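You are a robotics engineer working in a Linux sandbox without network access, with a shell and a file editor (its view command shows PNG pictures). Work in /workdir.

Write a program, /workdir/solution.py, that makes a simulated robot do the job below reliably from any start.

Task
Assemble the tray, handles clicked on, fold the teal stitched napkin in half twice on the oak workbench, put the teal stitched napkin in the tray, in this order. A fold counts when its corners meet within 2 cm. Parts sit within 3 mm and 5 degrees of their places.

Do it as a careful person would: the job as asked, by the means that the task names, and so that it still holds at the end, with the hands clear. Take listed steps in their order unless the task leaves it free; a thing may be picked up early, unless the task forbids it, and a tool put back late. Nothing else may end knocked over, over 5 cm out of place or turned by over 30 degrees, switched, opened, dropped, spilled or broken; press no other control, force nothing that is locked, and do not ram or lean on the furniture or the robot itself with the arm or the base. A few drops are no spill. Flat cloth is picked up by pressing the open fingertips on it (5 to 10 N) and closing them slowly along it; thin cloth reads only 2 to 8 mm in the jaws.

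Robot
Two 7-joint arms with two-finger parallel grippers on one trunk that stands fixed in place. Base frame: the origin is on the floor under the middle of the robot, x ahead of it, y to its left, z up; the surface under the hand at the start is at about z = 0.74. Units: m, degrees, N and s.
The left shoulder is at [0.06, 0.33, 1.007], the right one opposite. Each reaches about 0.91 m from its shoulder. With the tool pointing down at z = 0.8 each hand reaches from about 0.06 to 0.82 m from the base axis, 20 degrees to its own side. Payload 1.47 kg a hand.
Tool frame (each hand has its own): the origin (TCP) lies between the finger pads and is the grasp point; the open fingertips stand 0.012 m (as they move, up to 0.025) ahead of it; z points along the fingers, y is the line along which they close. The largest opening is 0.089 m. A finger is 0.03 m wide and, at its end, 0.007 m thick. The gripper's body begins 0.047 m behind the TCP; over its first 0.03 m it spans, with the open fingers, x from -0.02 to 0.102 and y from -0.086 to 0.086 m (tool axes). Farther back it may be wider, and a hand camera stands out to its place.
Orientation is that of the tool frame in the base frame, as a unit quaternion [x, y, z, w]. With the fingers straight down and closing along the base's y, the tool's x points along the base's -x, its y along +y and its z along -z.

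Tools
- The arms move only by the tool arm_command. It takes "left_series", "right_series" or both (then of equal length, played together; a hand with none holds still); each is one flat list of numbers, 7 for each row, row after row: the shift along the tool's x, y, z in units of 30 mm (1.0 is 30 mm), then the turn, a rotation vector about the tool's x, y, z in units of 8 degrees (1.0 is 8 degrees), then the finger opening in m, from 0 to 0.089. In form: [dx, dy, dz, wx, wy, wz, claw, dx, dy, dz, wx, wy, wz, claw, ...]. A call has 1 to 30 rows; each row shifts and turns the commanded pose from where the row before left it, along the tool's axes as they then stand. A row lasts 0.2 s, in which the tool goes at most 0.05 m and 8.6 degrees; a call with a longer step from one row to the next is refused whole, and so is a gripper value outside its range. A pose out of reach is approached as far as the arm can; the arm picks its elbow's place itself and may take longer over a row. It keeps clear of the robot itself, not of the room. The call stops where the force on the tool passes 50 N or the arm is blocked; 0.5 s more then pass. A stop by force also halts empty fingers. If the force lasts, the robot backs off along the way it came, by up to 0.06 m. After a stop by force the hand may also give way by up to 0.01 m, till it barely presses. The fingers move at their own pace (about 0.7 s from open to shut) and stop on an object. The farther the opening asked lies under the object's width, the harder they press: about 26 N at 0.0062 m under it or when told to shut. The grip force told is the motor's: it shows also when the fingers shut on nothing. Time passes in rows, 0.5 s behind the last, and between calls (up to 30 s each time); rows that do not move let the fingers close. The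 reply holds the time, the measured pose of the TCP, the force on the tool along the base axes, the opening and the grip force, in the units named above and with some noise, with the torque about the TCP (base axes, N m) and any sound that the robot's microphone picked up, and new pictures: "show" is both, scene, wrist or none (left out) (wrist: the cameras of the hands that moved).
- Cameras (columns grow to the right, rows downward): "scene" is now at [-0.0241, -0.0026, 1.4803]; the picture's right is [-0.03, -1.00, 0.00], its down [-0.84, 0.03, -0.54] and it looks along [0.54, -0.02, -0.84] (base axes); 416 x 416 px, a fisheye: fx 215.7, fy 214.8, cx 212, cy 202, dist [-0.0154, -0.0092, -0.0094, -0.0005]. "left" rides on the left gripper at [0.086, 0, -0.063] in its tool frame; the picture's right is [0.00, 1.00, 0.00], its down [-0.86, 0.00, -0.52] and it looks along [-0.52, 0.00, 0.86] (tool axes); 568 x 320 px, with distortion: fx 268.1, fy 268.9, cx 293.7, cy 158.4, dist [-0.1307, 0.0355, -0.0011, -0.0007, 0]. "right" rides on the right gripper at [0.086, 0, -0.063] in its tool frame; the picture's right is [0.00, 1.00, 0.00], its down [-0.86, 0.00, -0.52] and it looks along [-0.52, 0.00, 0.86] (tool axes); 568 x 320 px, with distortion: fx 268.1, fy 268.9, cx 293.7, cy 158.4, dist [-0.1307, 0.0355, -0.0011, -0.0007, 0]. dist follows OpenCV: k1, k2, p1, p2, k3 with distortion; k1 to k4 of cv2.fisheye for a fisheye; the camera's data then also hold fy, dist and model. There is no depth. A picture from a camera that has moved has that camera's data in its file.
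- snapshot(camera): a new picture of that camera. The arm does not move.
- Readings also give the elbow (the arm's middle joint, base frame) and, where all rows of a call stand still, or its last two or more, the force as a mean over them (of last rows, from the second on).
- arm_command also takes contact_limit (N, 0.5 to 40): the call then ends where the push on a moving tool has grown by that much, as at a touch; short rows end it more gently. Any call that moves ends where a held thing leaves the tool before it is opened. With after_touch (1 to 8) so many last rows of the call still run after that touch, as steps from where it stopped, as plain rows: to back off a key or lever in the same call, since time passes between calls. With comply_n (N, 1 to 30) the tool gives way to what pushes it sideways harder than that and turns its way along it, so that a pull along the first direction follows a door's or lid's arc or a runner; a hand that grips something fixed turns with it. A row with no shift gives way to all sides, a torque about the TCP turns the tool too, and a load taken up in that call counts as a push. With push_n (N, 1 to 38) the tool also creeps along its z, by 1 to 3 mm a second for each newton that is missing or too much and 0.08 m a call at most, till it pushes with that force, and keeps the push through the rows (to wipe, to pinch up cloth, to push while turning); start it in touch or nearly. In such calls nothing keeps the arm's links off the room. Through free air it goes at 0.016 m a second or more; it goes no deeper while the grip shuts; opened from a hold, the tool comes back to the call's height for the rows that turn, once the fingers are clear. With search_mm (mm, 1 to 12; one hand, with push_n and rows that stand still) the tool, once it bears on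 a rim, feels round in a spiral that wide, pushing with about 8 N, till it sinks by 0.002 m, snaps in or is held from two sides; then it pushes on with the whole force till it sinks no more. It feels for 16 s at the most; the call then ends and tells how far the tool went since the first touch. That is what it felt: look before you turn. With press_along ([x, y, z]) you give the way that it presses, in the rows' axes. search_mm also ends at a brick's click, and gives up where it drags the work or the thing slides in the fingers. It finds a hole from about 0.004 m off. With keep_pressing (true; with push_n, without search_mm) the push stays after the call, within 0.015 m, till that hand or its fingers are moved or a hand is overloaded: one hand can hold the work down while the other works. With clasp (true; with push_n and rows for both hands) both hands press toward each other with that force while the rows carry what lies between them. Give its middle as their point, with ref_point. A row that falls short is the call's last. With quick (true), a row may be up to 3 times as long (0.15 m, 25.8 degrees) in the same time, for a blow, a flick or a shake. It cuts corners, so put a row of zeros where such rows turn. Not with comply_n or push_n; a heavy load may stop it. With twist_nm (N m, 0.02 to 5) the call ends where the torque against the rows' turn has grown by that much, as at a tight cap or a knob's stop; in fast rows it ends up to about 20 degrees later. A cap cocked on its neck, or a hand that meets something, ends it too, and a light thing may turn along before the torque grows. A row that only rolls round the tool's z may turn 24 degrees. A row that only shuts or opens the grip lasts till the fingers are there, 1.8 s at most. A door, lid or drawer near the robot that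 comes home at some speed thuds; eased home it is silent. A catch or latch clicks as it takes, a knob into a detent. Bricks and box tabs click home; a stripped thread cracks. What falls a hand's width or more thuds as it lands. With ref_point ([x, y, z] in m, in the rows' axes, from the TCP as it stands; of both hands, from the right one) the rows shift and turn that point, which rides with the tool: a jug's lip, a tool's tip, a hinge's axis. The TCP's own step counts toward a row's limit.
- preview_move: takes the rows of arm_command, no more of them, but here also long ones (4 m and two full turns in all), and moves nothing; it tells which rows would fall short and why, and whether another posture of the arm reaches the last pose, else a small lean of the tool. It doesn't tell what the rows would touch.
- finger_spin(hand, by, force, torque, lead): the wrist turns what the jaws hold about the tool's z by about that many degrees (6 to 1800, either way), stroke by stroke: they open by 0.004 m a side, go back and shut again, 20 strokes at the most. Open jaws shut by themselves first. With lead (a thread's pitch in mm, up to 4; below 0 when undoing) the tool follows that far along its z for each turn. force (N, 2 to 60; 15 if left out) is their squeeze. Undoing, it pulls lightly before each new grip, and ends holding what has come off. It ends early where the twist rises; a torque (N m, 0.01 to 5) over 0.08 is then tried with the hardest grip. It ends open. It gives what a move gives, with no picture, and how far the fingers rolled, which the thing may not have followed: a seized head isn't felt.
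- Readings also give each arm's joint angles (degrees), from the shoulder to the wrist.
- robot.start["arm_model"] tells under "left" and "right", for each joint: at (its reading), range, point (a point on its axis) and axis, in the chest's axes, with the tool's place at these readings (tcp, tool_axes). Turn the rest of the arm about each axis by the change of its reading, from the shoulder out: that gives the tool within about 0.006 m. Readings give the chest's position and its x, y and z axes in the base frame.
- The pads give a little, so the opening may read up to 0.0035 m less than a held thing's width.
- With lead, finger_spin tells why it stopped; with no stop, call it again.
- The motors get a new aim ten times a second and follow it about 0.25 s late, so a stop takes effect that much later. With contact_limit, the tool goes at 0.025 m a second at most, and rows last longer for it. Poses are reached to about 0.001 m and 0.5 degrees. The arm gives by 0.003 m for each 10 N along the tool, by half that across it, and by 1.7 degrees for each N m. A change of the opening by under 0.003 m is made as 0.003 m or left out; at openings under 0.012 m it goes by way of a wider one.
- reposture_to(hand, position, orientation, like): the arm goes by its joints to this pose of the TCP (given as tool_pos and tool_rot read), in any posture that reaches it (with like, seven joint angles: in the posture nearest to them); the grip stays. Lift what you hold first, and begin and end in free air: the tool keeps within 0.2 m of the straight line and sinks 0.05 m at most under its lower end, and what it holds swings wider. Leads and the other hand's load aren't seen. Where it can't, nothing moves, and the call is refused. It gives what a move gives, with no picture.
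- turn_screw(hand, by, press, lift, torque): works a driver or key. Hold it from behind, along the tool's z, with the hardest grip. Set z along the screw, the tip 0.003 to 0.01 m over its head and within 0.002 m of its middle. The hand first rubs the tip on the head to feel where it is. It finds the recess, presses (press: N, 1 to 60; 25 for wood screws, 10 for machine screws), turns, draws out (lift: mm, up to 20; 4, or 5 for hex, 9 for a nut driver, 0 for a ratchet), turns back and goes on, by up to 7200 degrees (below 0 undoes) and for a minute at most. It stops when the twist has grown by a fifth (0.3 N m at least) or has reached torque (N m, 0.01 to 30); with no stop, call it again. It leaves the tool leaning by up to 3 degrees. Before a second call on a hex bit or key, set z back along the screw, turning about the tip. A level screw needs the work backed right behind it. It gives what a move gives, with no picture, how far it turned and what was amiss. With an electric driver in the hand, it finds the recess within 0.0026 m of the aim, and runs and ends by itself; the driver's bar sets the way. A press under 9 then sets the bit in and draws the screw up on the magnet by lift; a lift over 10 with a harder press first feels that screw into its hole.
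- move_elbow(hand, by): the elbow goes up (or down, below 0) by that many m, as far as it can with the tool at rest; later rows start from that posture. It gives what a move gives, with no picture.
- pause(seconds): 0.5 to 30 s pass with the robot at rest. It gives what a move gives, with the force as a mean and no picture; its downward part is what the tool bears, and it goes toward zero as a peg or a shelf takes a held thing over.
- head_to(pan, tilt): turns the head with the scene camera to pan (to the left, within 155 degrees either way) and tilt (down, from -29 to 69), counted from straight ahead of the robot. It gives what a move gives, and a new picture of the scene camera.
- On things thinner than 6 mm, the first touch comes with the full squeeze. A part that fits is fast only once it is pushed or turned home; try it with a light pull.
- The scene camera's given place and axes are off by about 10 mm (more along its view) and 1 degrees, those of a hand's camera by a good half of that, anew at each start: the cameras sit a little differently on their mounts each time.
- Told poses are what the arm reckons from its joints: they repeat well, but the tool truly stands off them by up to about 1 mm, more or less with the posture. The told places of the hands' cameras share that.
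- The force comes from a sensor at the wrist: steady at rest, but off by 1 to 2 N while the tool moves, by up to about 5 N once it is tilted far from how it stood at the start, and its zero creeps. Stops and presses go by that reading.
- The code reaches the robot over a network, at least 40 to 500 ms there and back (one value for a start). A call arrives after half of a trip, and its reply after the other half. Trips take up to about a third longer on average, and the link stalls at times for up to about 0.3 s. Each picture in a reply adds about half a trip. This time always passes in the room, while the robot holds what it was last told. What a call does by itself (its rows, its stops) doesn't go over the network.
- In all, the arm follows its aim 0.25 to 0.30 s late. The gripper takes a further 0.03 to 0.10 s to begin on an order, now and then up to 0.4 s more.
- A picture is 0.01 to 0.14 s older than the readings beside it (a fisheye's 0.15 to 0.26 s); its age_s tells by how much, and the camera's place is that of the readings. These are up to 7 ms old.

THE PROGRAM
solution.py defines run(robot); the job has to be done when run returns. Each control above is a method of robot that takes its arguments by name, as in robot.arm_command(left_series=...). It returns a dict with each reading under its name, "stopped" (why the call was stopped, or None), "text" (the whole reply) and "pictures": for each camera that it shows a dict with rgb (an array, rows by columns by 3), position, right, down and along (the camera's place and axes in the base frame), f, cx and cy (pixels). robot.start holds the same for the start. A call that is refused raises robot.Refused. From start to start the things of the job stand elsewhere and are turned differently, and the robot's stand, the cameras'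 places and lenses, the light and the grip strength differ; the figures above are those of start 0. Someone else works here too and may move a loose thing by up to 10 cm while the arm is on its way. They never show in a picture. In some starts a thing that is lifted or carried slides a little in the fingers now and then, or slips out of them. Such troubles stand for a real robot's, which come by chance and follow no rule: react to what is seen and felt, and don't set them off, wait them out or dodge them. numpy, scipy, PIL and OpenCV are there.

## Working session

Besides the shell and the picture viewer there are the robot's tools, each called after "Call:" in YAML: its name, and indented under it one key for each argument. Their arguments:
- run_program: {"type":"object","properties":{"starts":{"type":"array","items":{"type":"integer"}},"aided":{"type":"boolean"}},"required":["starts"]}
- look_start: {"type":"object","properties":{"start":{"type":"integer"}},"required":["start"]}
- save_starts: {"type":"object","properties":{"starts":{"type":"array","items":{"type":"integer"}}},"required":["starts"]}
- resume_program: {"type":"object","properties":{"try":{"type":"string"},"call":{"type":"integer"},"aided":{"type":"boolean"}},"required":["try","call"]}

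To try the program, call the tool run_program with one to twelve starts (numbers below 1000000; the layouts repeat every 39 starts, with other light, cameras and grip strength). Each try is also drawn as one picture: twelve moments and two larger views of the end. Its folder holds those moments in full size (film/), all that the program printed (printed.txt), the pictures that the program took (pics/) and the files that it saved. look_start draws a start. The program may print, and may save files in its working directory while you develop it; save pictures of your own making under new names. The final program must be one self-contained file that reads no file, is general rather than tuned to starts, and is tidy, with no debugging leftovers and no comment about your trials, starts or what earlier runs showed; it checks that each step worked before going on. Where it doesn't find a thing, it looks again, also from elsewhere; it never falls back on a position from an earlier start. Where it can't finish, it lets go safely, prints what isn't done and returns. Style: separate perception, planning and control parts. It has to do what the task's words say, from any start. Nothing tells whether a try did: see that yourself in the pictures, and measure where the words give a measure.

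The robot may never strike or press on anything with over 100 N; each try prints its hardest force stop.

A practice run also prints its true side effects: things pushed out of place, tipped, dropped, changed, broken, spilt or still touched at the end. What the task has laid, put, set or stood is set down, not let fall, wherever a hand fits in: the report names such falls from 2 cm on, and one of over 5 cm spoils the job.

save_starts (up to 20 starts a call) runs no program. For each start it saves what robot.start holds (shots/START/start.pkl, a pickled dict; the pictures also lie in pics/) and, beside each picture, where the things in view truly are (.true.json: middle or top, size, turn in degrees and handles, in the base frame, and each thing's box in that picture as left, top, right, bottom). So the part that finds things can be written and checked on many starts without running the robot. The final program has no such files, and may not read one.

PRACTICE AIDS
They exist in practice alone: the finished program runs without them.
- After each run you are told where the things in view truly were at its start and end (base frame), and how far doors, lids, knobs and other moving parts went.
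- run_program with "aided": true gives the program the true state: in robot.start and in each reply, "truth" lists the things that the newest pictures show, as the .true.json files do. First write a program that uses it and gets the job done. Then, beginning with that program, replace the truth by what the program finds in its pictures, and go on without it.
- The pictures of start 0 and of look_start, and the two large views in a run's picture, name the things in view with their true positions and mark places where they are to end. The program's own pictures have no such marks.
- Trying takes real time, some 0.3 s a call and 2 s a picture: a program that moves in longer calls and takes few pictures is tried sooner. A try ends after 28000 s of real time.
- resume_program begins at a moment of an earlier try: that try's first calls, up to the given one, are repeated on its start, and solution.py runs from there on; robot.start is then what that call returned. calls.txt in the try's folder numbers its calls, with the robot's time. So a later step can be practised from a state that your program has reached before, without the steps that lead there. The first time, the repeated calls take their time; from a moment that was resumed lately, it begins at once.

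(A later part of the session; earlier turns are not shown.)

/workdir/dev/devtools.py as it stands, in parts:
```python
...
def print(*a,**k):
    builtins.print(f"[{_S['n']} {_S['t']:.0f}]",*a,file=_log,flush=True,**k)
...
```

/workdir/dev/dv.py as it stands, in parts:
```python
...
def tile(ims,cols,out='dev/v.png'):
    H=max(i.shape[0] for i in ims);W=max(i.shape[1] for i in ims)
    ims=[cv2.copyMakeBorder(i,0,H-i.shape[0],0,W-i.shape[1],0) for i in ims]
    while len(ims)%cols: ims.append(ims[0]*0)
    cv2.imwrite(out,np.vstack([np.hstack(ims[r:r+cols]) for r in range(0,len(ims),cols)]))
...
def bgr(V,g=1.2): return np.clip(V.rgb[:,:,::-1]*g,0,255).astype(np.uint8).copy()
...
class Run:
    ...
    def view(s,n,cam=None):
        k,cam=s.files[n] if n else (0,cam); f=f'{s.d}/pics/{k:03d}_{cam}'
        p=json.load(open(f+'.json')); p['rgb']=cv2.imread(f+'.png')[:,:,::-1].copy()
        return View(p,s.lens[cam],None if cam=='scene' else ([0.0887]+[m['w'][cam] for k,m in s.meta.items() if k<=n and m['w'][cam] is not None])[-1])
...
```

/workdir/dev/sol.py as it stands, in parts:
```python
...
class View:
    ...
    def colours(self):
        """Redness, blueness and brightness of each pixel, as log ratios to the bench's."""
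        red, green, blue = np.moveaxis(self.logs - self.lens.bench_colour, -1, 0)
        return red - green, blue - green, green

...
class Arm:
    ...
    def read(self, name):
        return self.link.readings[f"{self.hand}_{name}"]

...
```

View /workdir/v.png

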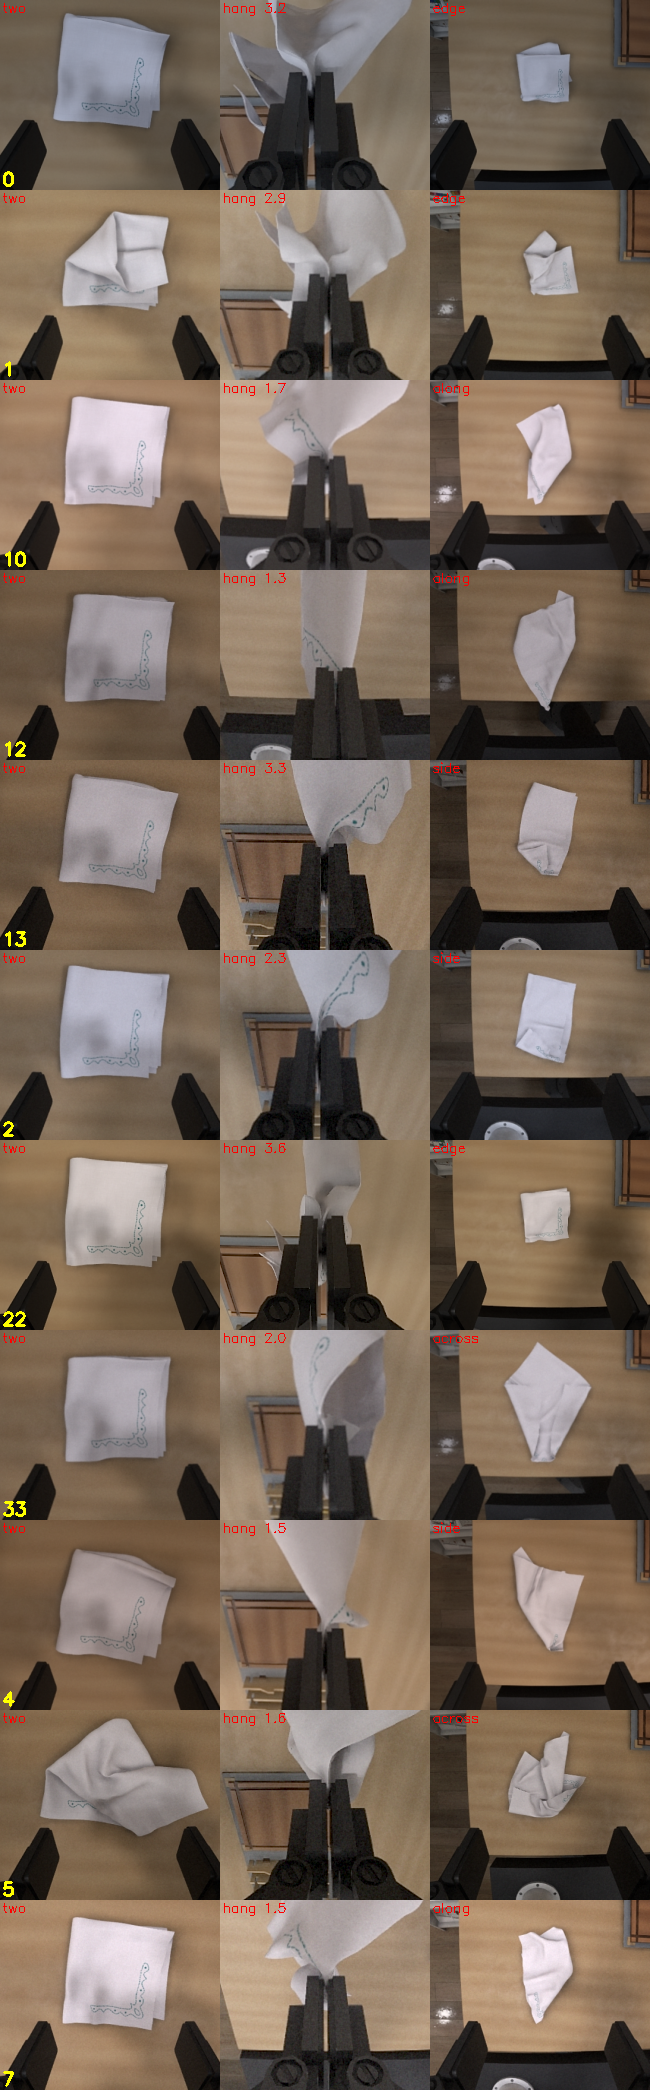

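```bash
cd /workdir && cat src/20_camera.py && sed -n 1,120p src/60_tray.py && cat src/90_run.py dev/dv.py
```

```text
# ======================================================================================
# Perception: cameras and general fitting
# ======================================================================================
class Lens:
    """What is learnt about one camera: how it sits on its mount and how it renders the bench."""

    def __init__(self):
        self.error = np.zeros(6)
        self.bench_colour = None


class View:
    """One picture, with the mapping between its pixels and the base frame."""

    def __init__(self, picture, lens, opening=None):
        self.lens, self.data, self.opening = lens, picture, opening
        u, _, vt = np.linalg.svd(np.array([picture["right"], picture["down"], picture["along"]]).T)
        self.told = Pose(picture["position"], u @ vt)
        self.tool = self.told @ CAMERA_SEAT.inv()
        self.fingers = [] if opening is None else finger_boxes(self.tool, opening)
        self.rgb = picture["rgb"].astype(np.float32)
        self.height, self.width = self.rgb.shape[:2]
        self.wood = cv2.GaussianBlur(self.rgb @ np.float32([0.5, 0.5, 0.0]), (0, 0), 0.6)
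        self.logs = np.log(cv2.GaussianBlur(self.rgb, (0, 0), 0.7) + 3.0)
        if lens.bench_colour is None:
            self.learn_bench_colour()

    def learn_bench_colour(self):
        """The bench is the commonest warm colour on the level where it stands."""
        grid = np.mgrid[0.3:0.95:0.01, -0.8:0.6:0.01].reshape(2, -1).T
        pixels = self.project(np.c_[grid, np.full(len(grid), BENCH_LEVEL)])
        column, row = pixels[self.inside(pixels)].astype(int).T
        colours = self.logs[row, column]
        colours = colours[colours[:, 1] > np.percentile(colours[:, 1], 30)]
        tints = np.diff(colours, axis=1)
        support = (length(tints[:, None] - tints[None, ::5]) < 0.05).sum(1) * (tints.sum(1) < -0.15)
        self.lens.bench_colour = np.median(colours[length(tints - tints[np.argmax(support)]) < 0.05], axis=0)

    def colours(self):
        """Redness, blueness and brightness of each pixel, as log ratios to the bench's."""
        red, green, blue = np.moveaxis(self.logs - self.lens.bench_colour, -1, 0)
        return red - green, blue - green, green

    def pose(self, error=None):
        return self.told.nudged(self.lens.error if error is None else error)

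    @property
    def eye(self):
        return self.pose().p

    def _to_pixels(self, q):
        d = self.data
        k = d["dist"]
        depth = np.maximum(q[..., 2], 1e-3)
        x, y = q[..., 0] / depth, q[..., 1] / depth
        r2 = x * x + y * y
        if d["model"] == "fisheye":
            r = np.sqrt(r2) + 1e-12
            t = np.arctan(r)
            scale = t * (1 + k[0] * t ** 2 + k[1] * t ** 4 + k[2] * t ** 6 + k[3] * t ** 8) / r
            u, v = x * scale, y * scale
        else:
            bounded = np.minimum(r2, 3.0)
            scale = 1 + bounded * (k[0] + bounded * (k[1] + bounded * k[4]))
            u = x * scale + 2 * k[2] * x * y + k[3] * (r2 + 2 * x * x)
            v = y * scale + k[2] * (r2 + 2 * y * y) + 2 * k[3] * x * y
        return np.stack([u * d["f"] + d["cx"], v * d["fy"] + d["cy"]], -1)

    def project(self, points, error=None):
        return self._to_pixels(self.pose(error).inv()(points))

    def rays(self, pixels):
        """Directions (base frame) in which the camera sees these pixels."""
        pixels = np.asarray(pixels, float)
        q = np.zeros(pixels.shape[:-1] + (3,)) + Z
        for _ in range(20):
            q[..., :2] += (pixels - self._to_pixels(q)) / self.data["f"]
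        return unit(q @ self.pose().R.T)

    def on_level(self, pixels, z):
        rays = self.rays(pixels)
        return self.eye + rays * ((z - self.eye[2]) / np.minimum(rays[..., 2], -1e-3))[..., None]

    def pixels_per_metre(self, point):
        return self.data["f"] / max(self.pose().inv()(point)[2], 0.02)

    def inside(self, pixels, border=2):
        return ((pixels[..., 0] > border) & (pixels[..., 0] < self.width - 1 - border)
                & (pixels[..., 1] > border) & (pixels[..., 1] < self.height - 1 - border))

    def sees(self, points, solids=()):
        return self.inside(self.project(points), 4) & ~hidden_by([*solids, *self.fingers], self.eye, points)

    def silhouette(self, box):
        mask, points = np.zeros((self.height, self.width), np.uint8), box.skin(0.05)
        pixels = self.project(points[self.pose().inv()(points)[:, 2] > 0.01])
        if len(pixels):
            cv2.fillConvexPoly(mask, cv2.convexHull(np.round(pixels).astype(np.int32)), 1)
        return mask

    def from_above(self, image, centre, half, step, blank=0.0):
        """The image as it would look from straight above: rows along x, columns along y."""
        ticks = np.arange(-half, half + step / 2, step)
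        points = centre + ticks[:, None, None] * X + ticks[None, :, None] * Y
        pixels = self.project(points).astype(np.float32)
        flat = cv2.remap(image.astype(np.float32), pixels[..., 0], pixels[..., 1], cv2.INTER_LINEAR)
        return np.where(self.sees(points), flat, np.float32(blank)), points


def sample(image, pixels):
    return map_coordinates(image, [pixels[..., 1], pixels[..., 0]], order=1, mode="nearest")


def ramp(values, zero, one):
    return np.clip((values - zero) / (one - zero), 0.0, 1.0)


def grown(mask, pixels):
    return cv2.dilate(mask.astype(np.uint8), np.ones((2 * pixels + 1,) * 2)) > 0


def softened(residuals, scale):
    """Residuals whose squares grow slowly beyond `scale`, so that false matches count little."""
    return np.sign(residuals) * scale * np.sqrt(np.log1p((residuals / scale) ** 2))


class Edges:
    """Points on a thing's edges, with each edge's direction and the way off its bright face."""

    def __init__(self, segments, spacing=4 * MM):
        points, along, outward = [], [], []
        for a, b, out in segments:
            a, b = np.array(a) * MM, np.array(b) * MM
            count = max(3, int(round(length(b - a) / spacing)) + 1)
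            points += list(np.linspace(a, b, count))
            along += [unit(b - a)] * count
            outward += [out] * count
        self.points, self.along, self.outward = (np.array(v, float) for v in (points, along, outward))

    def match(self, view, pose, span, solids=()):
        """Look across each visible edge for the step down in brightness.

        Gives the matched model points, the picture's normals there, the pixels found and
        how many points were looked for.
        """
        keep = view.sees(pose(self.points + 0.5 * MM * self.outward), solids)
        world = pose(self.points[keep])
        pixels = view.project(world)
        tangent = view.project(world + 1e-4 * self.along[keep] @ pose.R.T) - pixels
        normal = unit(np.c_[-tangent[:, 1], tangent[:, 0]])
        away = view.project(world + 1e-4 * self.outward[keep] @ pose.R.T) - pixels
        normal *= np.sign((away * normal).sum(1))[:, None]
        offsets = np.arange(-span - 1.0, span + 1.01, 0.25)
        line = pixels[:, None] + offsets[None, :, None] * normal[:, None]
        beside = np.c_[normal[:, 1], -normal[:, 0]][:, None]
        profile = sum(sample(view.wood, line + k * beside) for k in (-1, 0, 1)) / 3
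        drop, offsets = profile[:, :-6] - profile[:, 6:], offsets[3:-3]
        best = np.clip(np.argmax(drop * np.exp(-0.35 * (offsets / span) ** 2), axis=1), 1, len(offsets) - 2)
        rows = np.arange(len(best))
        a, b, c = drop[rows, best - 1], drop[rows, best], drop[rows, best + 1]
        found = offsets[best] + 0.25 * np.clip(0.5 * (a - c) / np.minimum(a - 2 * b + c, -1e-6), -1, 1)
        good = (b > 3.0) & (np.abs(found) < span)
        return self.points[keep][good], normal[good], (pixels + found[:, None] * normal)[good], len(rows)

    def fit(self, views, guess, doubt, solids=lambda pose: (), spans=(9, 5, 2.5, 2)):
        """The pose near the guess whose edges fit the views, and the share of edges that are found.

        `doubt` tells how far off the guess may be, along and about its own axes.
        """
        scale, x = np.r_[np.array(doubt[:3]) * MM, np.radians(doubt[3:])], np.zeros(6)
        for span in spans:
            pose = guess.nudged(x * scale)
            matches = [self.match(view, pose, span, solids(pose)) for view in views]

            def misfit(x):
                return np.concatenate([edge_misfit(view, guess.nudged(x * scale), match)
                                       for view, match in zip(views, matches)])
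            x = least_squares(lambda x: np.r_[softened(misfit(x), span / 4) / 0.5, x], x, max_nfev=8).x
        return guess.nudged(x * scale), (np.abs(misfit(x)) < 1.0).sum() / max(sum(m[3] for m in matches), 20)

    def fit_near(self, views, guess, doubt, solids, radius, spacing=6 * MM):
        """The best fit from starts all round the guess, the nearest first, up to one that leaves no doubt."""
        ticks = np.arange(-(radius // spacing), radius // spacing + 1) * spacing
        best = guess, 0.0
        for x, y in sorted(itertools.product(ticks, ticks), key=length):
            best = max(best, self.fit(views, guess @ Pose([x, y, 0.0]), doubt, solids), key=lambda fit: fit[1])
            if best[1] > 0.78:
                break
        return best


def edge_misfit(view, pose, match, error=None):
    points, normal, pixels, _ = match
    return ((view.project(pose(points), error) - pixels) * normal).sum(1)


def placed(points, positions, axes):
    """Model points as they lie under each of many poses."""
    return np.einsum("nij,kj->nki", axes, points, optimize=True) + positions[:, None]


def search_poses(score, positions, axes, shift, angle, keep=60, rounds=8, brood=30):
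    """Improve the best of many random poses by ever smaller random steps; best first."""
    scores = np.concatenate([score(positions[k:k + 4000], axes[k:k + 4000]) for k in range(0, len(axes), 4000)])
    for size in 0.75 ** np.arange(rounds):
        best = np.argsort(-scores)[:keep]
        positions, axes = np.repeat(positions[best], brood, 0), np.repeat(axes[best], brood, 0)
        steps = RANDOM.normal(size=(len(axes), 6)) * size * (np.arange(len(axes)) % brood > 0)[:, None]
        positions = positions + np.einsum("nij,nj->ni", axes, steps[:, :3] * shift)
        axes = axes @ Rotation.from_rotvec(steps[:, 3:] * angle, degrees=True).as_matrix()
        scores = score(positions, axes)
        winners = scores.reshape(-1, brood).argmax(1) + brood * np.arange(len(best))
        positions, axes, scores = positions[winners], axes[winners], scores[winners]
    return [Pose(positions[k], axes[k]) for k in np.argsort(-scores)]


# ======================================================================================
# The job: keeping track of the kit
# ======================================================================================
class Scout:
    """Finds the kit and its parts with the right hand's camera, and finds them again when they have moved."""

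    def __init__(self, place):
        self.place, self.arm = place, place.right
        self.bench = None

    @property
    def kit(self):
        return self.place.kit

    def find_kit(self, attempt):
        self.place.park(self.arm)
        view = self.place.overview(pan=(-5, -25, 15)[attempt % 3])
        pose = spot_kit(view, np.array([0.68, -0.05, 0.0]), 0.3, np.arange(-180.0, 180.0, 4.0))
        if pose is None:
            raise Mishap("the tray kit is not in sight")
        self.place.kit, self.bench = Kit(pose), free_bench(view, BENCH_LEVEL)
        middle, ahead = pose(Z * Kit.FLOOR), heading(pose.p - self.arm.reach.shoulder)
        views = [self.place.look_at(self.arm, middle, distance, ahead + turned, slant)
                 for distance, turned, slant in ((0.29, -100, -20), (0.2, -20, -10), (0.24, 70, 0))]
        pose, share = calibrate(views, self.kit, (30, 30, 0.25, 5))
        if share < 0.5:
            raise Mishap("the tray's base was not made out")
        self.place.kit = Kit(pose)

    def calibrate_left(self, attempt):
        left = self.place.left
        self.place.park(self.arm)
        middle, ahead = self.kit.pose(Z * Kit.FLOOR), heading(self.kit.pose.p - left.reach.shoulder)
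        views = [self.place.look_at(left, middle, distance, ahead + turned + 10 * attempt, slant)
                 for distance, turned, slant in ((0.3, 35, 5), (0.2, -25, -10))]
        self.place.park(left)
        pose, share = calibrate(views, self.kit, (0.3, 0.3, 0.1, 0.1))
        if share < 0.5 or length(pose.p - self.kit.pose.p) > 4 * MM:
            self.find_kit(attempt)
            raise Mishap("the left hand did not make out the tray's base")

    def track_tray(self, views, radius=7 * MM):
        """Update the tray's place from these views; tells whether they show it about where it was."""
        pose, share = fit_tray(views, self.kit, radius)
        if share > 0.6:
            self.kit.move_to(pose)
        return share > 0.6

    def locate_tray(self):
        for attempt in range(3):
            views = self.place.look_twice(self.arm, self.kit.pose(Z * Kit.FLOOR), 0.26)
            if self.track_tray(views, 0.02):
                return
            self.place.park(self.arm)
            view = self.place.overview(pan=(-5, -25, 15)[attempt])
            pose = spot_kit(view, self.kit.pose.p, 0.2, self.kit.pose.yaw + np.arange(-60.0, 61.0, 2.0))
            if pose:
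                self.kit.move_to(pose)
                self.bench = free_bench(view, BENCH_LEVEL)
        raise Mishap("the tray is not in sight")

    def is_in_tray(self, part):
        return np.abs(self.kit.pose.inv()(part.middle)[:2]).max() < 0.1

    def locate(self, part):
        measure, search = ((self.measure_handle, self.search_for_handle) if part.kind == "handle"
                           else (self.measure_side, self.search_for_side))
        if not measure(part):
            believed = self.kit.pose
            self.locate_tray()
            if length(self.kit.pose.p - believed.p) < 5 * MM or not measure(part):
                search(part)

    def measure_side(self, side):
        """Look along the top of a side that stands; tells whether it was found."""
        if side.pose.tilt > 25 or side.pose.p[2] > self.kit.level + 0.035:
            return False
        top = side.pose(Z * 0.034)
        outward = heading(top - self.arm.reach.shoulder)
        facing = min((side.pose.yaw, side.pose.yaw + 180), key=lambda f: abs(wrap(f - outward)))
        views = self.place.look_twice(self.arm, top, 0.21, facing, -5)
        if self.is_in_tray(side) and not self.track_tray(views):
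            return False
        pose, share = fit_standing_side(views, side, self.kit)
        if share > 0.6:
            side.pose = pose
        return share > 0.6

    def search_for_side(self, side):
        """Look where the side was last, then where it may have got to."""
        lost_at = at_level(side.middle, self.kit.level)
        places = [lost_at, self.kit.pose([0.0, -0.2, 0.0]), self.kit.pose([0.0, 0.0, 0.0]), lost_at - 0.2 * X,
                  self.kit.pose([-0.2, -0.2, 0.0]), self.kit.pose([0.0, -0.45, 0.0])]
        for target in places:
            for distance in (0.36, 0.27):
                views = self.place.look_twice(self.arm, target, distance, slant=6)
                views.append(self.place.look_at(self.arm, target, distance, slant=-22))
                pose, score = find_side(views, side, self.kit)
                if score < 0.12:
                    break
                target = pose(side.centre)
            if score > 0.2:
                side.pose = pose
                if pose.tilt < 10:
                    self.measure_side(side)
                return
        raise Mishap(f"a {side.kind} is not in sight")

    def measure_handle(self, handle, near=None):
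        """Look closely at a handle from two or more sides; tells whether it was found."""
        near = handle.middle if near is None else near
        others = [other.pose for other in self.kit.handles if other is not handle]
        for _ in range(3):
            views = self.place.look_twice(self.arm, near, 0.19)
            if self.is_in_tray(handle):
                self.track_tray(views)
            pose = find_handle(views, near, self.kit, others, handle)
            if pose is None:


def run(robot):
    place = Workplace(robot)
    tray = TrayBuilder(place, Scout(place))
    steps = [("looking over the bench", tray.survey), ("fitting the tray's sides", tray.fit_sides),
             ("clicking the handles on", tray.fit_handles)]
    for done, (_, step) in enumerate(steps):
        try:
            step()
        except (Failed, Mishap) as reason:
            print(f"Stopped: {reason}. Not done: {', '.join(name for name, _ in steps[done:])}.")
            return
import sys,pickle,time,json,glob,os; sys.path.insert(0,'/workdir/dev')
from sol import *
np.set_printoptions(linewidth=200,suppress=True,precision=2)
def rect(view,pose,U,V,u0,u1,v0,v1,off=(0,0,0),k=8,gain=1.5,step=5):
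    u=np.arange(u0,u1,1/k);v=np.arange(v1,v0,-1/k)
    P=(np.array(off)+u[None,:,None]*np.array(U)+v[:,None,None]*np.array(V))*MM
    m=view.project(pose(P)).astype(np.float32)
    im=np.clip(cv2.remap(view.rgb[:,:,::-1].copy(),m[...,0],m[...,1],cv2.INTER_CUBIC)*gain,0,255).astype(np.uint8)
    for a in range(-300,300,step):
        x=int(round((a-u0)*k));y=int(round((v1-a)*k))
        if 0<=x<im.shape[1]: im[::8,x]=(0,255,0); cv2.putText(im,str(a),(x+1,10),0,0.35,(0,255,255),1)
        if 0<=y<im.shape[0]: im[y,::8]=(0,255,0); cv2.putText(im,str(a),(1,y-1),0,0.35,(0,255,255),1)
    return im
def tile(ims,cols,out='dev/v.png'):
    H=max(i.shape[0] for i in ims);W=max(i.shape[1] for i in ims)
    ims=[cv2.copyMakeBorder(i,0,H-i.shape[0],0,W-i.shape[1],0) for i in ims]
    while len(ims)%cols: ims.append(ims[0]*0)
    cv2.imwrite(out,np.vstack([np.hstack(ims[r:r+cols]) for r in range(0,len(ims),cols)]))
def ld(f): return pickle.load(open(f,'rb'))
def things(s,name=None):
    out=[]
    for cam in('scene','right','left'):
        for t in json.load(open(f'/workdir/shots/{s}/pics/000_{cam}.true.json'))['things']:
            t.pop('box',None)
            if t not in out: out.append(t)
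    return [t for t in out if name is None or t['name']==name]
def bgr(V,g=1.2): return np.clip(V.rgb[:,:,::-1]*g,0,255).astype(np.uint8).copy()
def clearance(P,boxes,e=0.1): return min(b.distance(P).min() for b in boxes)
class Run:
    def __init__(s,name,tag='survey'):
        s.d=f'/workdir/runs/{name}'; s.meta={m['n']:m for m in map(json.loads,open(s.d+'/meta.jsonl'))}
        s.lens={c:Lens() for c in('left','right','scene')}; s.kit=None
        if tag and os.path.exists(f'{s.d}/state_{tag}.pkl'):
            st=ld(f'{s.d}/state_{tag}.pkl')
            for c,(e,b) in st['lens'].items(): s.lens[c].error=e; s.lens[c].bench_colour=b
            s.kit=Kit(Pose(*st['kit'][:2])); s.parts=st['kit'][2]
        files=sorted((int(os.path.basename(f)[:-4].split('_')[0]),os.path.basename(f)[:-4].split('_')[1]) for f in glob.glob(s.d+'/pics/*.png'))
        files=[f for f in files if f[0]>0]
        calls=[n for n,m in sorted(s.meta.items()) if m['name'] in('snapshot','head_to')]
        s.files=dict(zip(calls,files[len(files)-len(calls):] if len(files)>len(calls) else files)); s.pics=[(n,f[1]) for n,f in s.files.items()]
    def view(s,n,cam=None):
        k,cam=s.files[n] if n else (0,cam); f=f'{s.d}/pics/{k:03d}_{cam}'
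        p=json.load(open(f+'.json')); p['rgb']=cv2.imread(f+'.png')[:,:,::-1].copy()
        return View(p,s.lens[cam],None if cam=='scene' else ([0.0887]+[m['w'][cam] for k,m in s.meta.items() if k<=n and m['w'][cam] is not None])[-1])
    def truth(s,n,name): return [t for t in s.meta[n]['truth'] or [] if name in t['name']]
def zoom(V,centre,half=60,k=4,g=1.3):
    c=np.round(V.project(centre)).astype(int) if len(centre)==3 else np.array(centre); o=c-half
    im=cv2.warpAffine(bgr(V,g),np.float32([[k,0,-o[0]*k+(k-1)/2],[0,k,-o[1]*k+(k-1)/2]]),(2*half*k,2*half*k),flags=cv2.INTER_CUBIC)
    def draw(P,col=(0,255,0),line=False):
        q=np.round(((V.project(P)-o)*k+(k-1)/2)*8).astype(np.int32)
        if line: cv2.polylines(im,[q],False,col,1,cv2.LINE_AA,3)
        else:
            for a in q: cv2.circle(im,tuple(a.tolist()),8,col,-1,cv2.LINE_AA,3)
    return im,draw
def draw_handle(draw,H,col=(0,255,0)):
    draw(H(BAIL_LINE),col,True)
    for i,j in itertools.combinations(range(8),2):
        if bin(i^j).count('1')==1: draw(H(CLIP_CORNERS[[i,j]]),col,True)
def recal(r):
    T=np.array(things(int(r.d.split('start')[1])%39,'tray')[0]['top'])
    for l in r.lens.values(): l.error=np.zeros(6)
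    K=Kit(Pose(at_level(T,0.74)))
    p,_=calibrate([r.view(k) for k,c in r.pics if c=='right'][:3],K,(30,30,.25,5)); r.kit=Kit(p)
    calibrate([r.view(k) for k,c in r.pics if c=='left'][:2],r.kit,(.3,.3,.1,.1))
    return r
def tpose(t):
    h=t['size'][2]/2; P=Pose(t['centre'],turn(Z,t['yaw'])@turn(X,t['tilt'])); return P@Pose([0,0,-h])
def draw_edges(im,V,E,pose,solids=(),span=2.5):
    pts,nor,pix,n=E.match(V,pose,span,solids); e=edge_misfit(V,pose,(pts,nor,pix,n))
    keep=V.sees(pose(E.points+0.5*MM*E.outward),solids)
    for q in V.project(pose(E.points[keep])): cv2.circle(im,tuple(np.round(q).astype(int).tolist()),1,(0,0,255),-1)
    for q,a in zip(V.project(pose(pts)),e):
        cv2.circle(im,tuple(np.round(q).astype(int).tolist()),1,(0,255,0) if abs(a)<1 else (255,0,0),-1)
    return im
```

```bash
cd /workdir && sed -n 1,75p src/30_find.py && sed -n 150,235p src/60_tray.py && grep -n "def plan_spot" -A22 src/40_plan.py
```

```text
# ======================================================================================
# Perception: the kit and its sides
# ======================================================================================
def best_match(view, image, centre, half, yaws, pattern, reach, step):
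    """Where, within `half` of the centre, a flat pattern fits the image best; gives its score and frame."""
    seen, points = view.from_above(image, centre, half + reach, step)
    ticks = np.arange(-reach, reach + step / 2, step)
    grid = ticks[:, None, None] * X + ticks[None, :, None] * Y
    fits = []
    for yaw in yaws:
        scores = cv2.matchTemplate(seen, pattern(grid @ turn(Z, yaw)).astype(np.float32), cv2.TM_CCORR)
        row, column = np.array(np.unravel_index(np.argmax(scores), scores.shape)) + len(ticks) // 2
        fits.append((scores.max(), Pose(points[row, column], turn(Z, yaw))))
    return max(fits, key=lambda fit: fit[0])


def spot_kit(view, centre, half, yaws):
    """A first estimate of the kit's frame from the blue board round the brown base, or None."""
    def pattern(points):
        off_board = Box(Pose(), *Kit.BOARD).distance(points + Z * 3 * MM)
        base = np.abs(points).max(-1) < 0.098
        bare, beyond = (off_board < 0) & ~base, (off_board >= 0) & (off_board < 0.04)
        return bare / bare.sum() - 0.5 * base / base.sum() - beyond / beyond.sum()

    _, blue, light = view.colours()
    board = ramp(blue, 0.08, 0.24) * ramp(light, -1.5, -1.0) * ramp(light, 0.55, 0.3)
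    score, pose = best_match(view, board, at_level(centre, BENCH_LEVEL + 8 * MM), half, yaws, pattern, 0.42, 4 * MM)
    return pose.raised(-8 * MM) if score > 0.3 else None


def spot_grooves(view, guess):
    """The kit's frame as this view alone shows it, from the dark grooves of the base."""
    def pattern(points):
        x, y = np.abs(points[..., 0]), np.abs(points[..., 1])
        off = np.where(np.minimum(x, y) < 0.075, np.abs(np.maximum(x, y) - Kit.WALL_AT), 1.0)
        floor, rim = off < 3 * MM, (off > 4 * MM) & (off < 10 * MM)
        return floor / floor.sum() - rim / rim.sum()

    size = int(14 * MM * view.pixels_per_metre(guess.p)) | 1
    dark = cv2.morphologyEx(view.logs[..., 0], cv2.MORPH_BLACKHAT, np.ones((size, size)))
    yaws = guess.yaw + np.arange(-7.5, 8, 1.5)
    return best_match(view, np.minimum(dark, 0.5), guess(Z * Kit.FLOOR), 0.05, yaws, pattern, 0.105, MM)[1].raised(-Kit.FLOOR)


def groove_segments():
    for at, rim in itertools.product((-83, 83), (-1, 1)):
        yield (-76, at + 3.25 * rim, 14), (76, at + 3.25 * rim, 14), (0, -rim, 0)
        yield (at + 3.25 * rim, -76, 14), (at + 3.25 * rim, 76, 14), (-rim, 0, 0)


def top_segments(kind):
    """The rim of a side's upper face."""
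    if kind == "plain side":
        runs, ends = [(0, 34, 78.5, 34), (87.5, 34, 97, 34)], [(79.7, 1), (86.3, -1), (98, 1)]
    else:
        runs, ends = [(0, 34, 21, 34), (24, 42, 34, 42), (60, 34, 97, 34)], [(98, 1)]
    for way in (-1, 1):
        for (x0, z0, x1, z1), rim in itertools.product(runs, (-1, 1)):
            yield (way * x0, 3 * rim, z0), (way * x1, 3 * rim, z1), (0, rim, 0)
        for x, out in ends:
            yield (way * x, -1.5, 34), (way * x, 1.5, 34), (way * out, 0, 0)
        if kind == "notched side":
            yield (way * 22.5, -1.5, 42), (way * 22.5, 1.5, 42), (-way, 0, 0)


def pad_segments(opening, rear=-14.7, tip=10.0):
    """The rims of the wide-open finger pads that stand out against the bench."""
    for y in (-opening / 2 / MM, opening / 2 / MM):
        yield (rear, y, -9), (rear, y, 6), (1, 0, 0)
        yield (-10, y, tip), (9, y, tip), (0, 0, -1)


GROOVES = Edges(groove_segments())
                    self.kit.handles.append(handle)
                    if not self.measure_handle(handle, point):
                        self.kit.handles.remove(handle)


# ======================================================================================
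# The job: the tray
# ======================================================================================
class TrayBuilder:
    """Fits the four sides and the two handles; the right hand does the fitting."""

    ATTEMPTS = 12
    # Where a part rests on the tray just beside its place: along it, inwards and up (mm).
    PERCH = {"plain side": (0, 20, 4), "notched side": (8, 20, 34), "handle": (28, 4, 18)}
    CROSS = [(0, 0), (1.2, 0), (-1.2, 0), (0, 1.2), (0, -1.2), (1.2, 1.2), (-1.2, -1.2), (1.2, -1.2), (-1.2, 1.2),
             (2.4, 0), (-2.4, 0)]
    TRIALS = {"plain side": [(0, 0), (0, 0)], "notched side": CROSS, "handle": CROSS[:5]}

    def __init__(self, place, scout):
        self.place, self.scout, self.arm, self.helper = place, scout, place.right, place.left

    @property
    def kit(self):
        return self.place.kit

    # ---- the steps --------------------------------------------------------------------
    def survey(self):
        for arm in (self.helper, self.arm):
            arm.reposture(self.place.parking(arm))
        self.retry(self.scout.find_kit)
        self.retry(self.scout.calibrate_left)
        self.scout.find_handles()

    def fit_sides(self):
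        self.retry(self.fit_loose_sides)

    def fit_handles(self):
        for seat in Kit.SEATS:
            self.scout.find_handles()
            loose = [handle for handle in self.kit.handles if not handle.fitted]
            if not loose:
                raise Failed("a handle was not found")
            handle = min(loose, key=lambda h: h.pose.tilt)
            handle.place = seat
            self.retry(lambda _: self.fit(handle))

    def retry(self, step, *arguments):
        """Try a step until it works, setting down what is held after each mishap."""
        for attempt in range(self.ATTEMPTS):
            try:
                self.come_clear()
                return step(*arguments, attempt)
            except Mishap as mishap:
                print(f"Mishap: {mishap}.")
                reason = mishap
        raise Failed(reason)

    def come_clear(self):
        """Empty both hands and bring the left one out of the way."""
        if self.helper.load and self.arm.load:
            self.release(self.helper)
        for arm in (self.helper, self.arm):
            if arm.load:
                self.put_aside(arm)
            if arm is self.helper and length(arm.pose.p - self.place.parking(arm).p) > 0.05:
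                arm.move(arm.pose.shifted(-0.05 * arm.pose.R[:, 2]))
                self.place.park(arm)

    def fit_loose_sides(self, _):
        """Until a notched side locks them, the plain ones count as loose."""
        locked = self.kit.sides[2].fitted
        for side in self.kit.sides:
            side.fitted &= locked
        for side in self.kit.sides:
            if not side.fitted:
                for handle in self.kit.handles:
                    self.clear_away(handle, side)
                self.fit(side)

    def clear_away(self, handle, side):
        """Take a handle off the base, unless it is hard to get at and not yet in the side's way."""
        def is_on_base():
            return np.abs(self.kit.pose.inv()(handle.pose(handle.outline))[:, :2]).max(1).min() < 0.105

        for _ in range(4):
            if not is_on_base():
250:def plan_spot(bench, kit, part):
251-    """A free place on the bench that both hands reach with ease."""
252-    points, room = bench
253-    needed = 0.07 if part.kind == "handle" else 0.125
254-    for other in kit.parts:
255-        if other is not part:
256-            room = np.minimum(room, length((points - other.middle)[:, :2]) - (0.02 if other.kind == "handle" else 0.1))
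257-    cost = length((points[:, :2] - [0.42, -0.06]) * [1.5, 1.0]) + 10 * np.maximum(needed - room, 0.0)
258-    return at_level(points[np.argmin(cost)], kit.level)
```

```bash
cd /workdir && grep -n "def free_bench" -A22 src/30_find.py; cat > dev/t_n0.py <<'E'
exec(open('/workdir/dev/dv.py').read())
ims=[]
for s in (0,10,2,33,4,13):
    r=Run(f'045_start{s}',None); V0=r.view(0,'left')
    n=[n for n,c in r.pics if c=='left'][0]; V=r.view(n); red,blue,light=V.colours(); t=blue-red
    nap=t>0.3
    print(s,r.lens['left'].bench_colour,'napkin tint',np.percentile(t[nap],[10,50,90]),'light',np.percentile(light[nap],[1,10,50,90]))
    ims+=[cv2.resize(x,None,fx=.6,fy=.6,interpolation=cv2.INTER_AREA) for x in (bgr(V),cv2.applyColorMap(np.clip((t+0.2)*255,0,255).astype(np.uint8),cv2.COLORMAP_JET),cv2.applyColorMap(np.clip((light+1)*128,0,255).astype(np.uint8),cv2.COLORMAP_JET))]
tile(ims,3,'v.png')
E
python3 dev/t_n0.py
```

```text
106:def free_bench(view, level):
107-    """Points of the bench, each with its distance from whatever is not bare bench."""
108-    red, blue, _ = view.colours()
109-    bare, points = view.from_above(np.hypot(red, blue) < 0.12, np.array([0.5, 0.0, level]), 0.6, 5 * MM)
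110-    bare = cv2.medianBlur((bare > 0.5).astype(np.uint8), 3)
111-    return points.reshape(-1, 3), cv2.distanceTransform(bare, cv2.DIST_L2, 5).ravel() * 5 * MM
112-
113-
114-def fit_tray(views, kit, radius):
115-    """The tray's frame from its free grooves and the walls that stand in the others."""
116-    walls = [side for side in kit.sides if side.fitted]
117-    feet = [kit.pose.inv()(side.pose.p) for side in kit.sides]
118-    segments = [(a, b, out) for a, b, out in groove_segments()
119-                if all(length(foot - np.add(a, b) * MM / 2) > 0.014 for foot in feet)]
120-    for side in walls:
121-        segments += [(side.place(np.array(a) * MM) / MM, side.place(np.array(b) * MM) / MM, side.place.R @ out)
122-                     for a, b, out in top_segments(side.kind)]
123-    loose = [box for part in kit.parts if not part.fitted for box in part.boxes()]
124-
125-    def solids(pose):
126-        return loose + [box for part in kit.parts if part.fitted for box in part.boxes(pose @ part.place)]
127-    return Edges(segments).fit_near(views, kit.pose, (4, 4, 0.05, 0.01, 0.01, 2.5), solids, radius)
128-
0 [4.73 4.6  4.39] napkin tint [0.38 0.48 0.5 ] light [-2.66 -1.52  0.39  0.5 ]
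10 [5.04 4.81 4.55] napkin tint [0.36 0.48 0.49] light [-2.48 -1.36  0.47  0.59]
2 [4.91 4.74 4.51] napkin tint [0.38 0.48 0.5 ] light [-2.58 -1.46  0.37  0.49]
33 [4.88 4.67 4.4 ] napkin tint [0.43 0.48 0.5 ] light [-1.85 -0.28  0.37  0.48]
4 [4.93 4.67 4.33] napkin tint [0.46 0.49 0.51] light [-1.55 -0.01  0.28  0.4 ]
13 [4.75 4.52 4.22] napkin tint [0.43 0.5  0.52] light [-1.83 -0.34  0.52  0.62]
```

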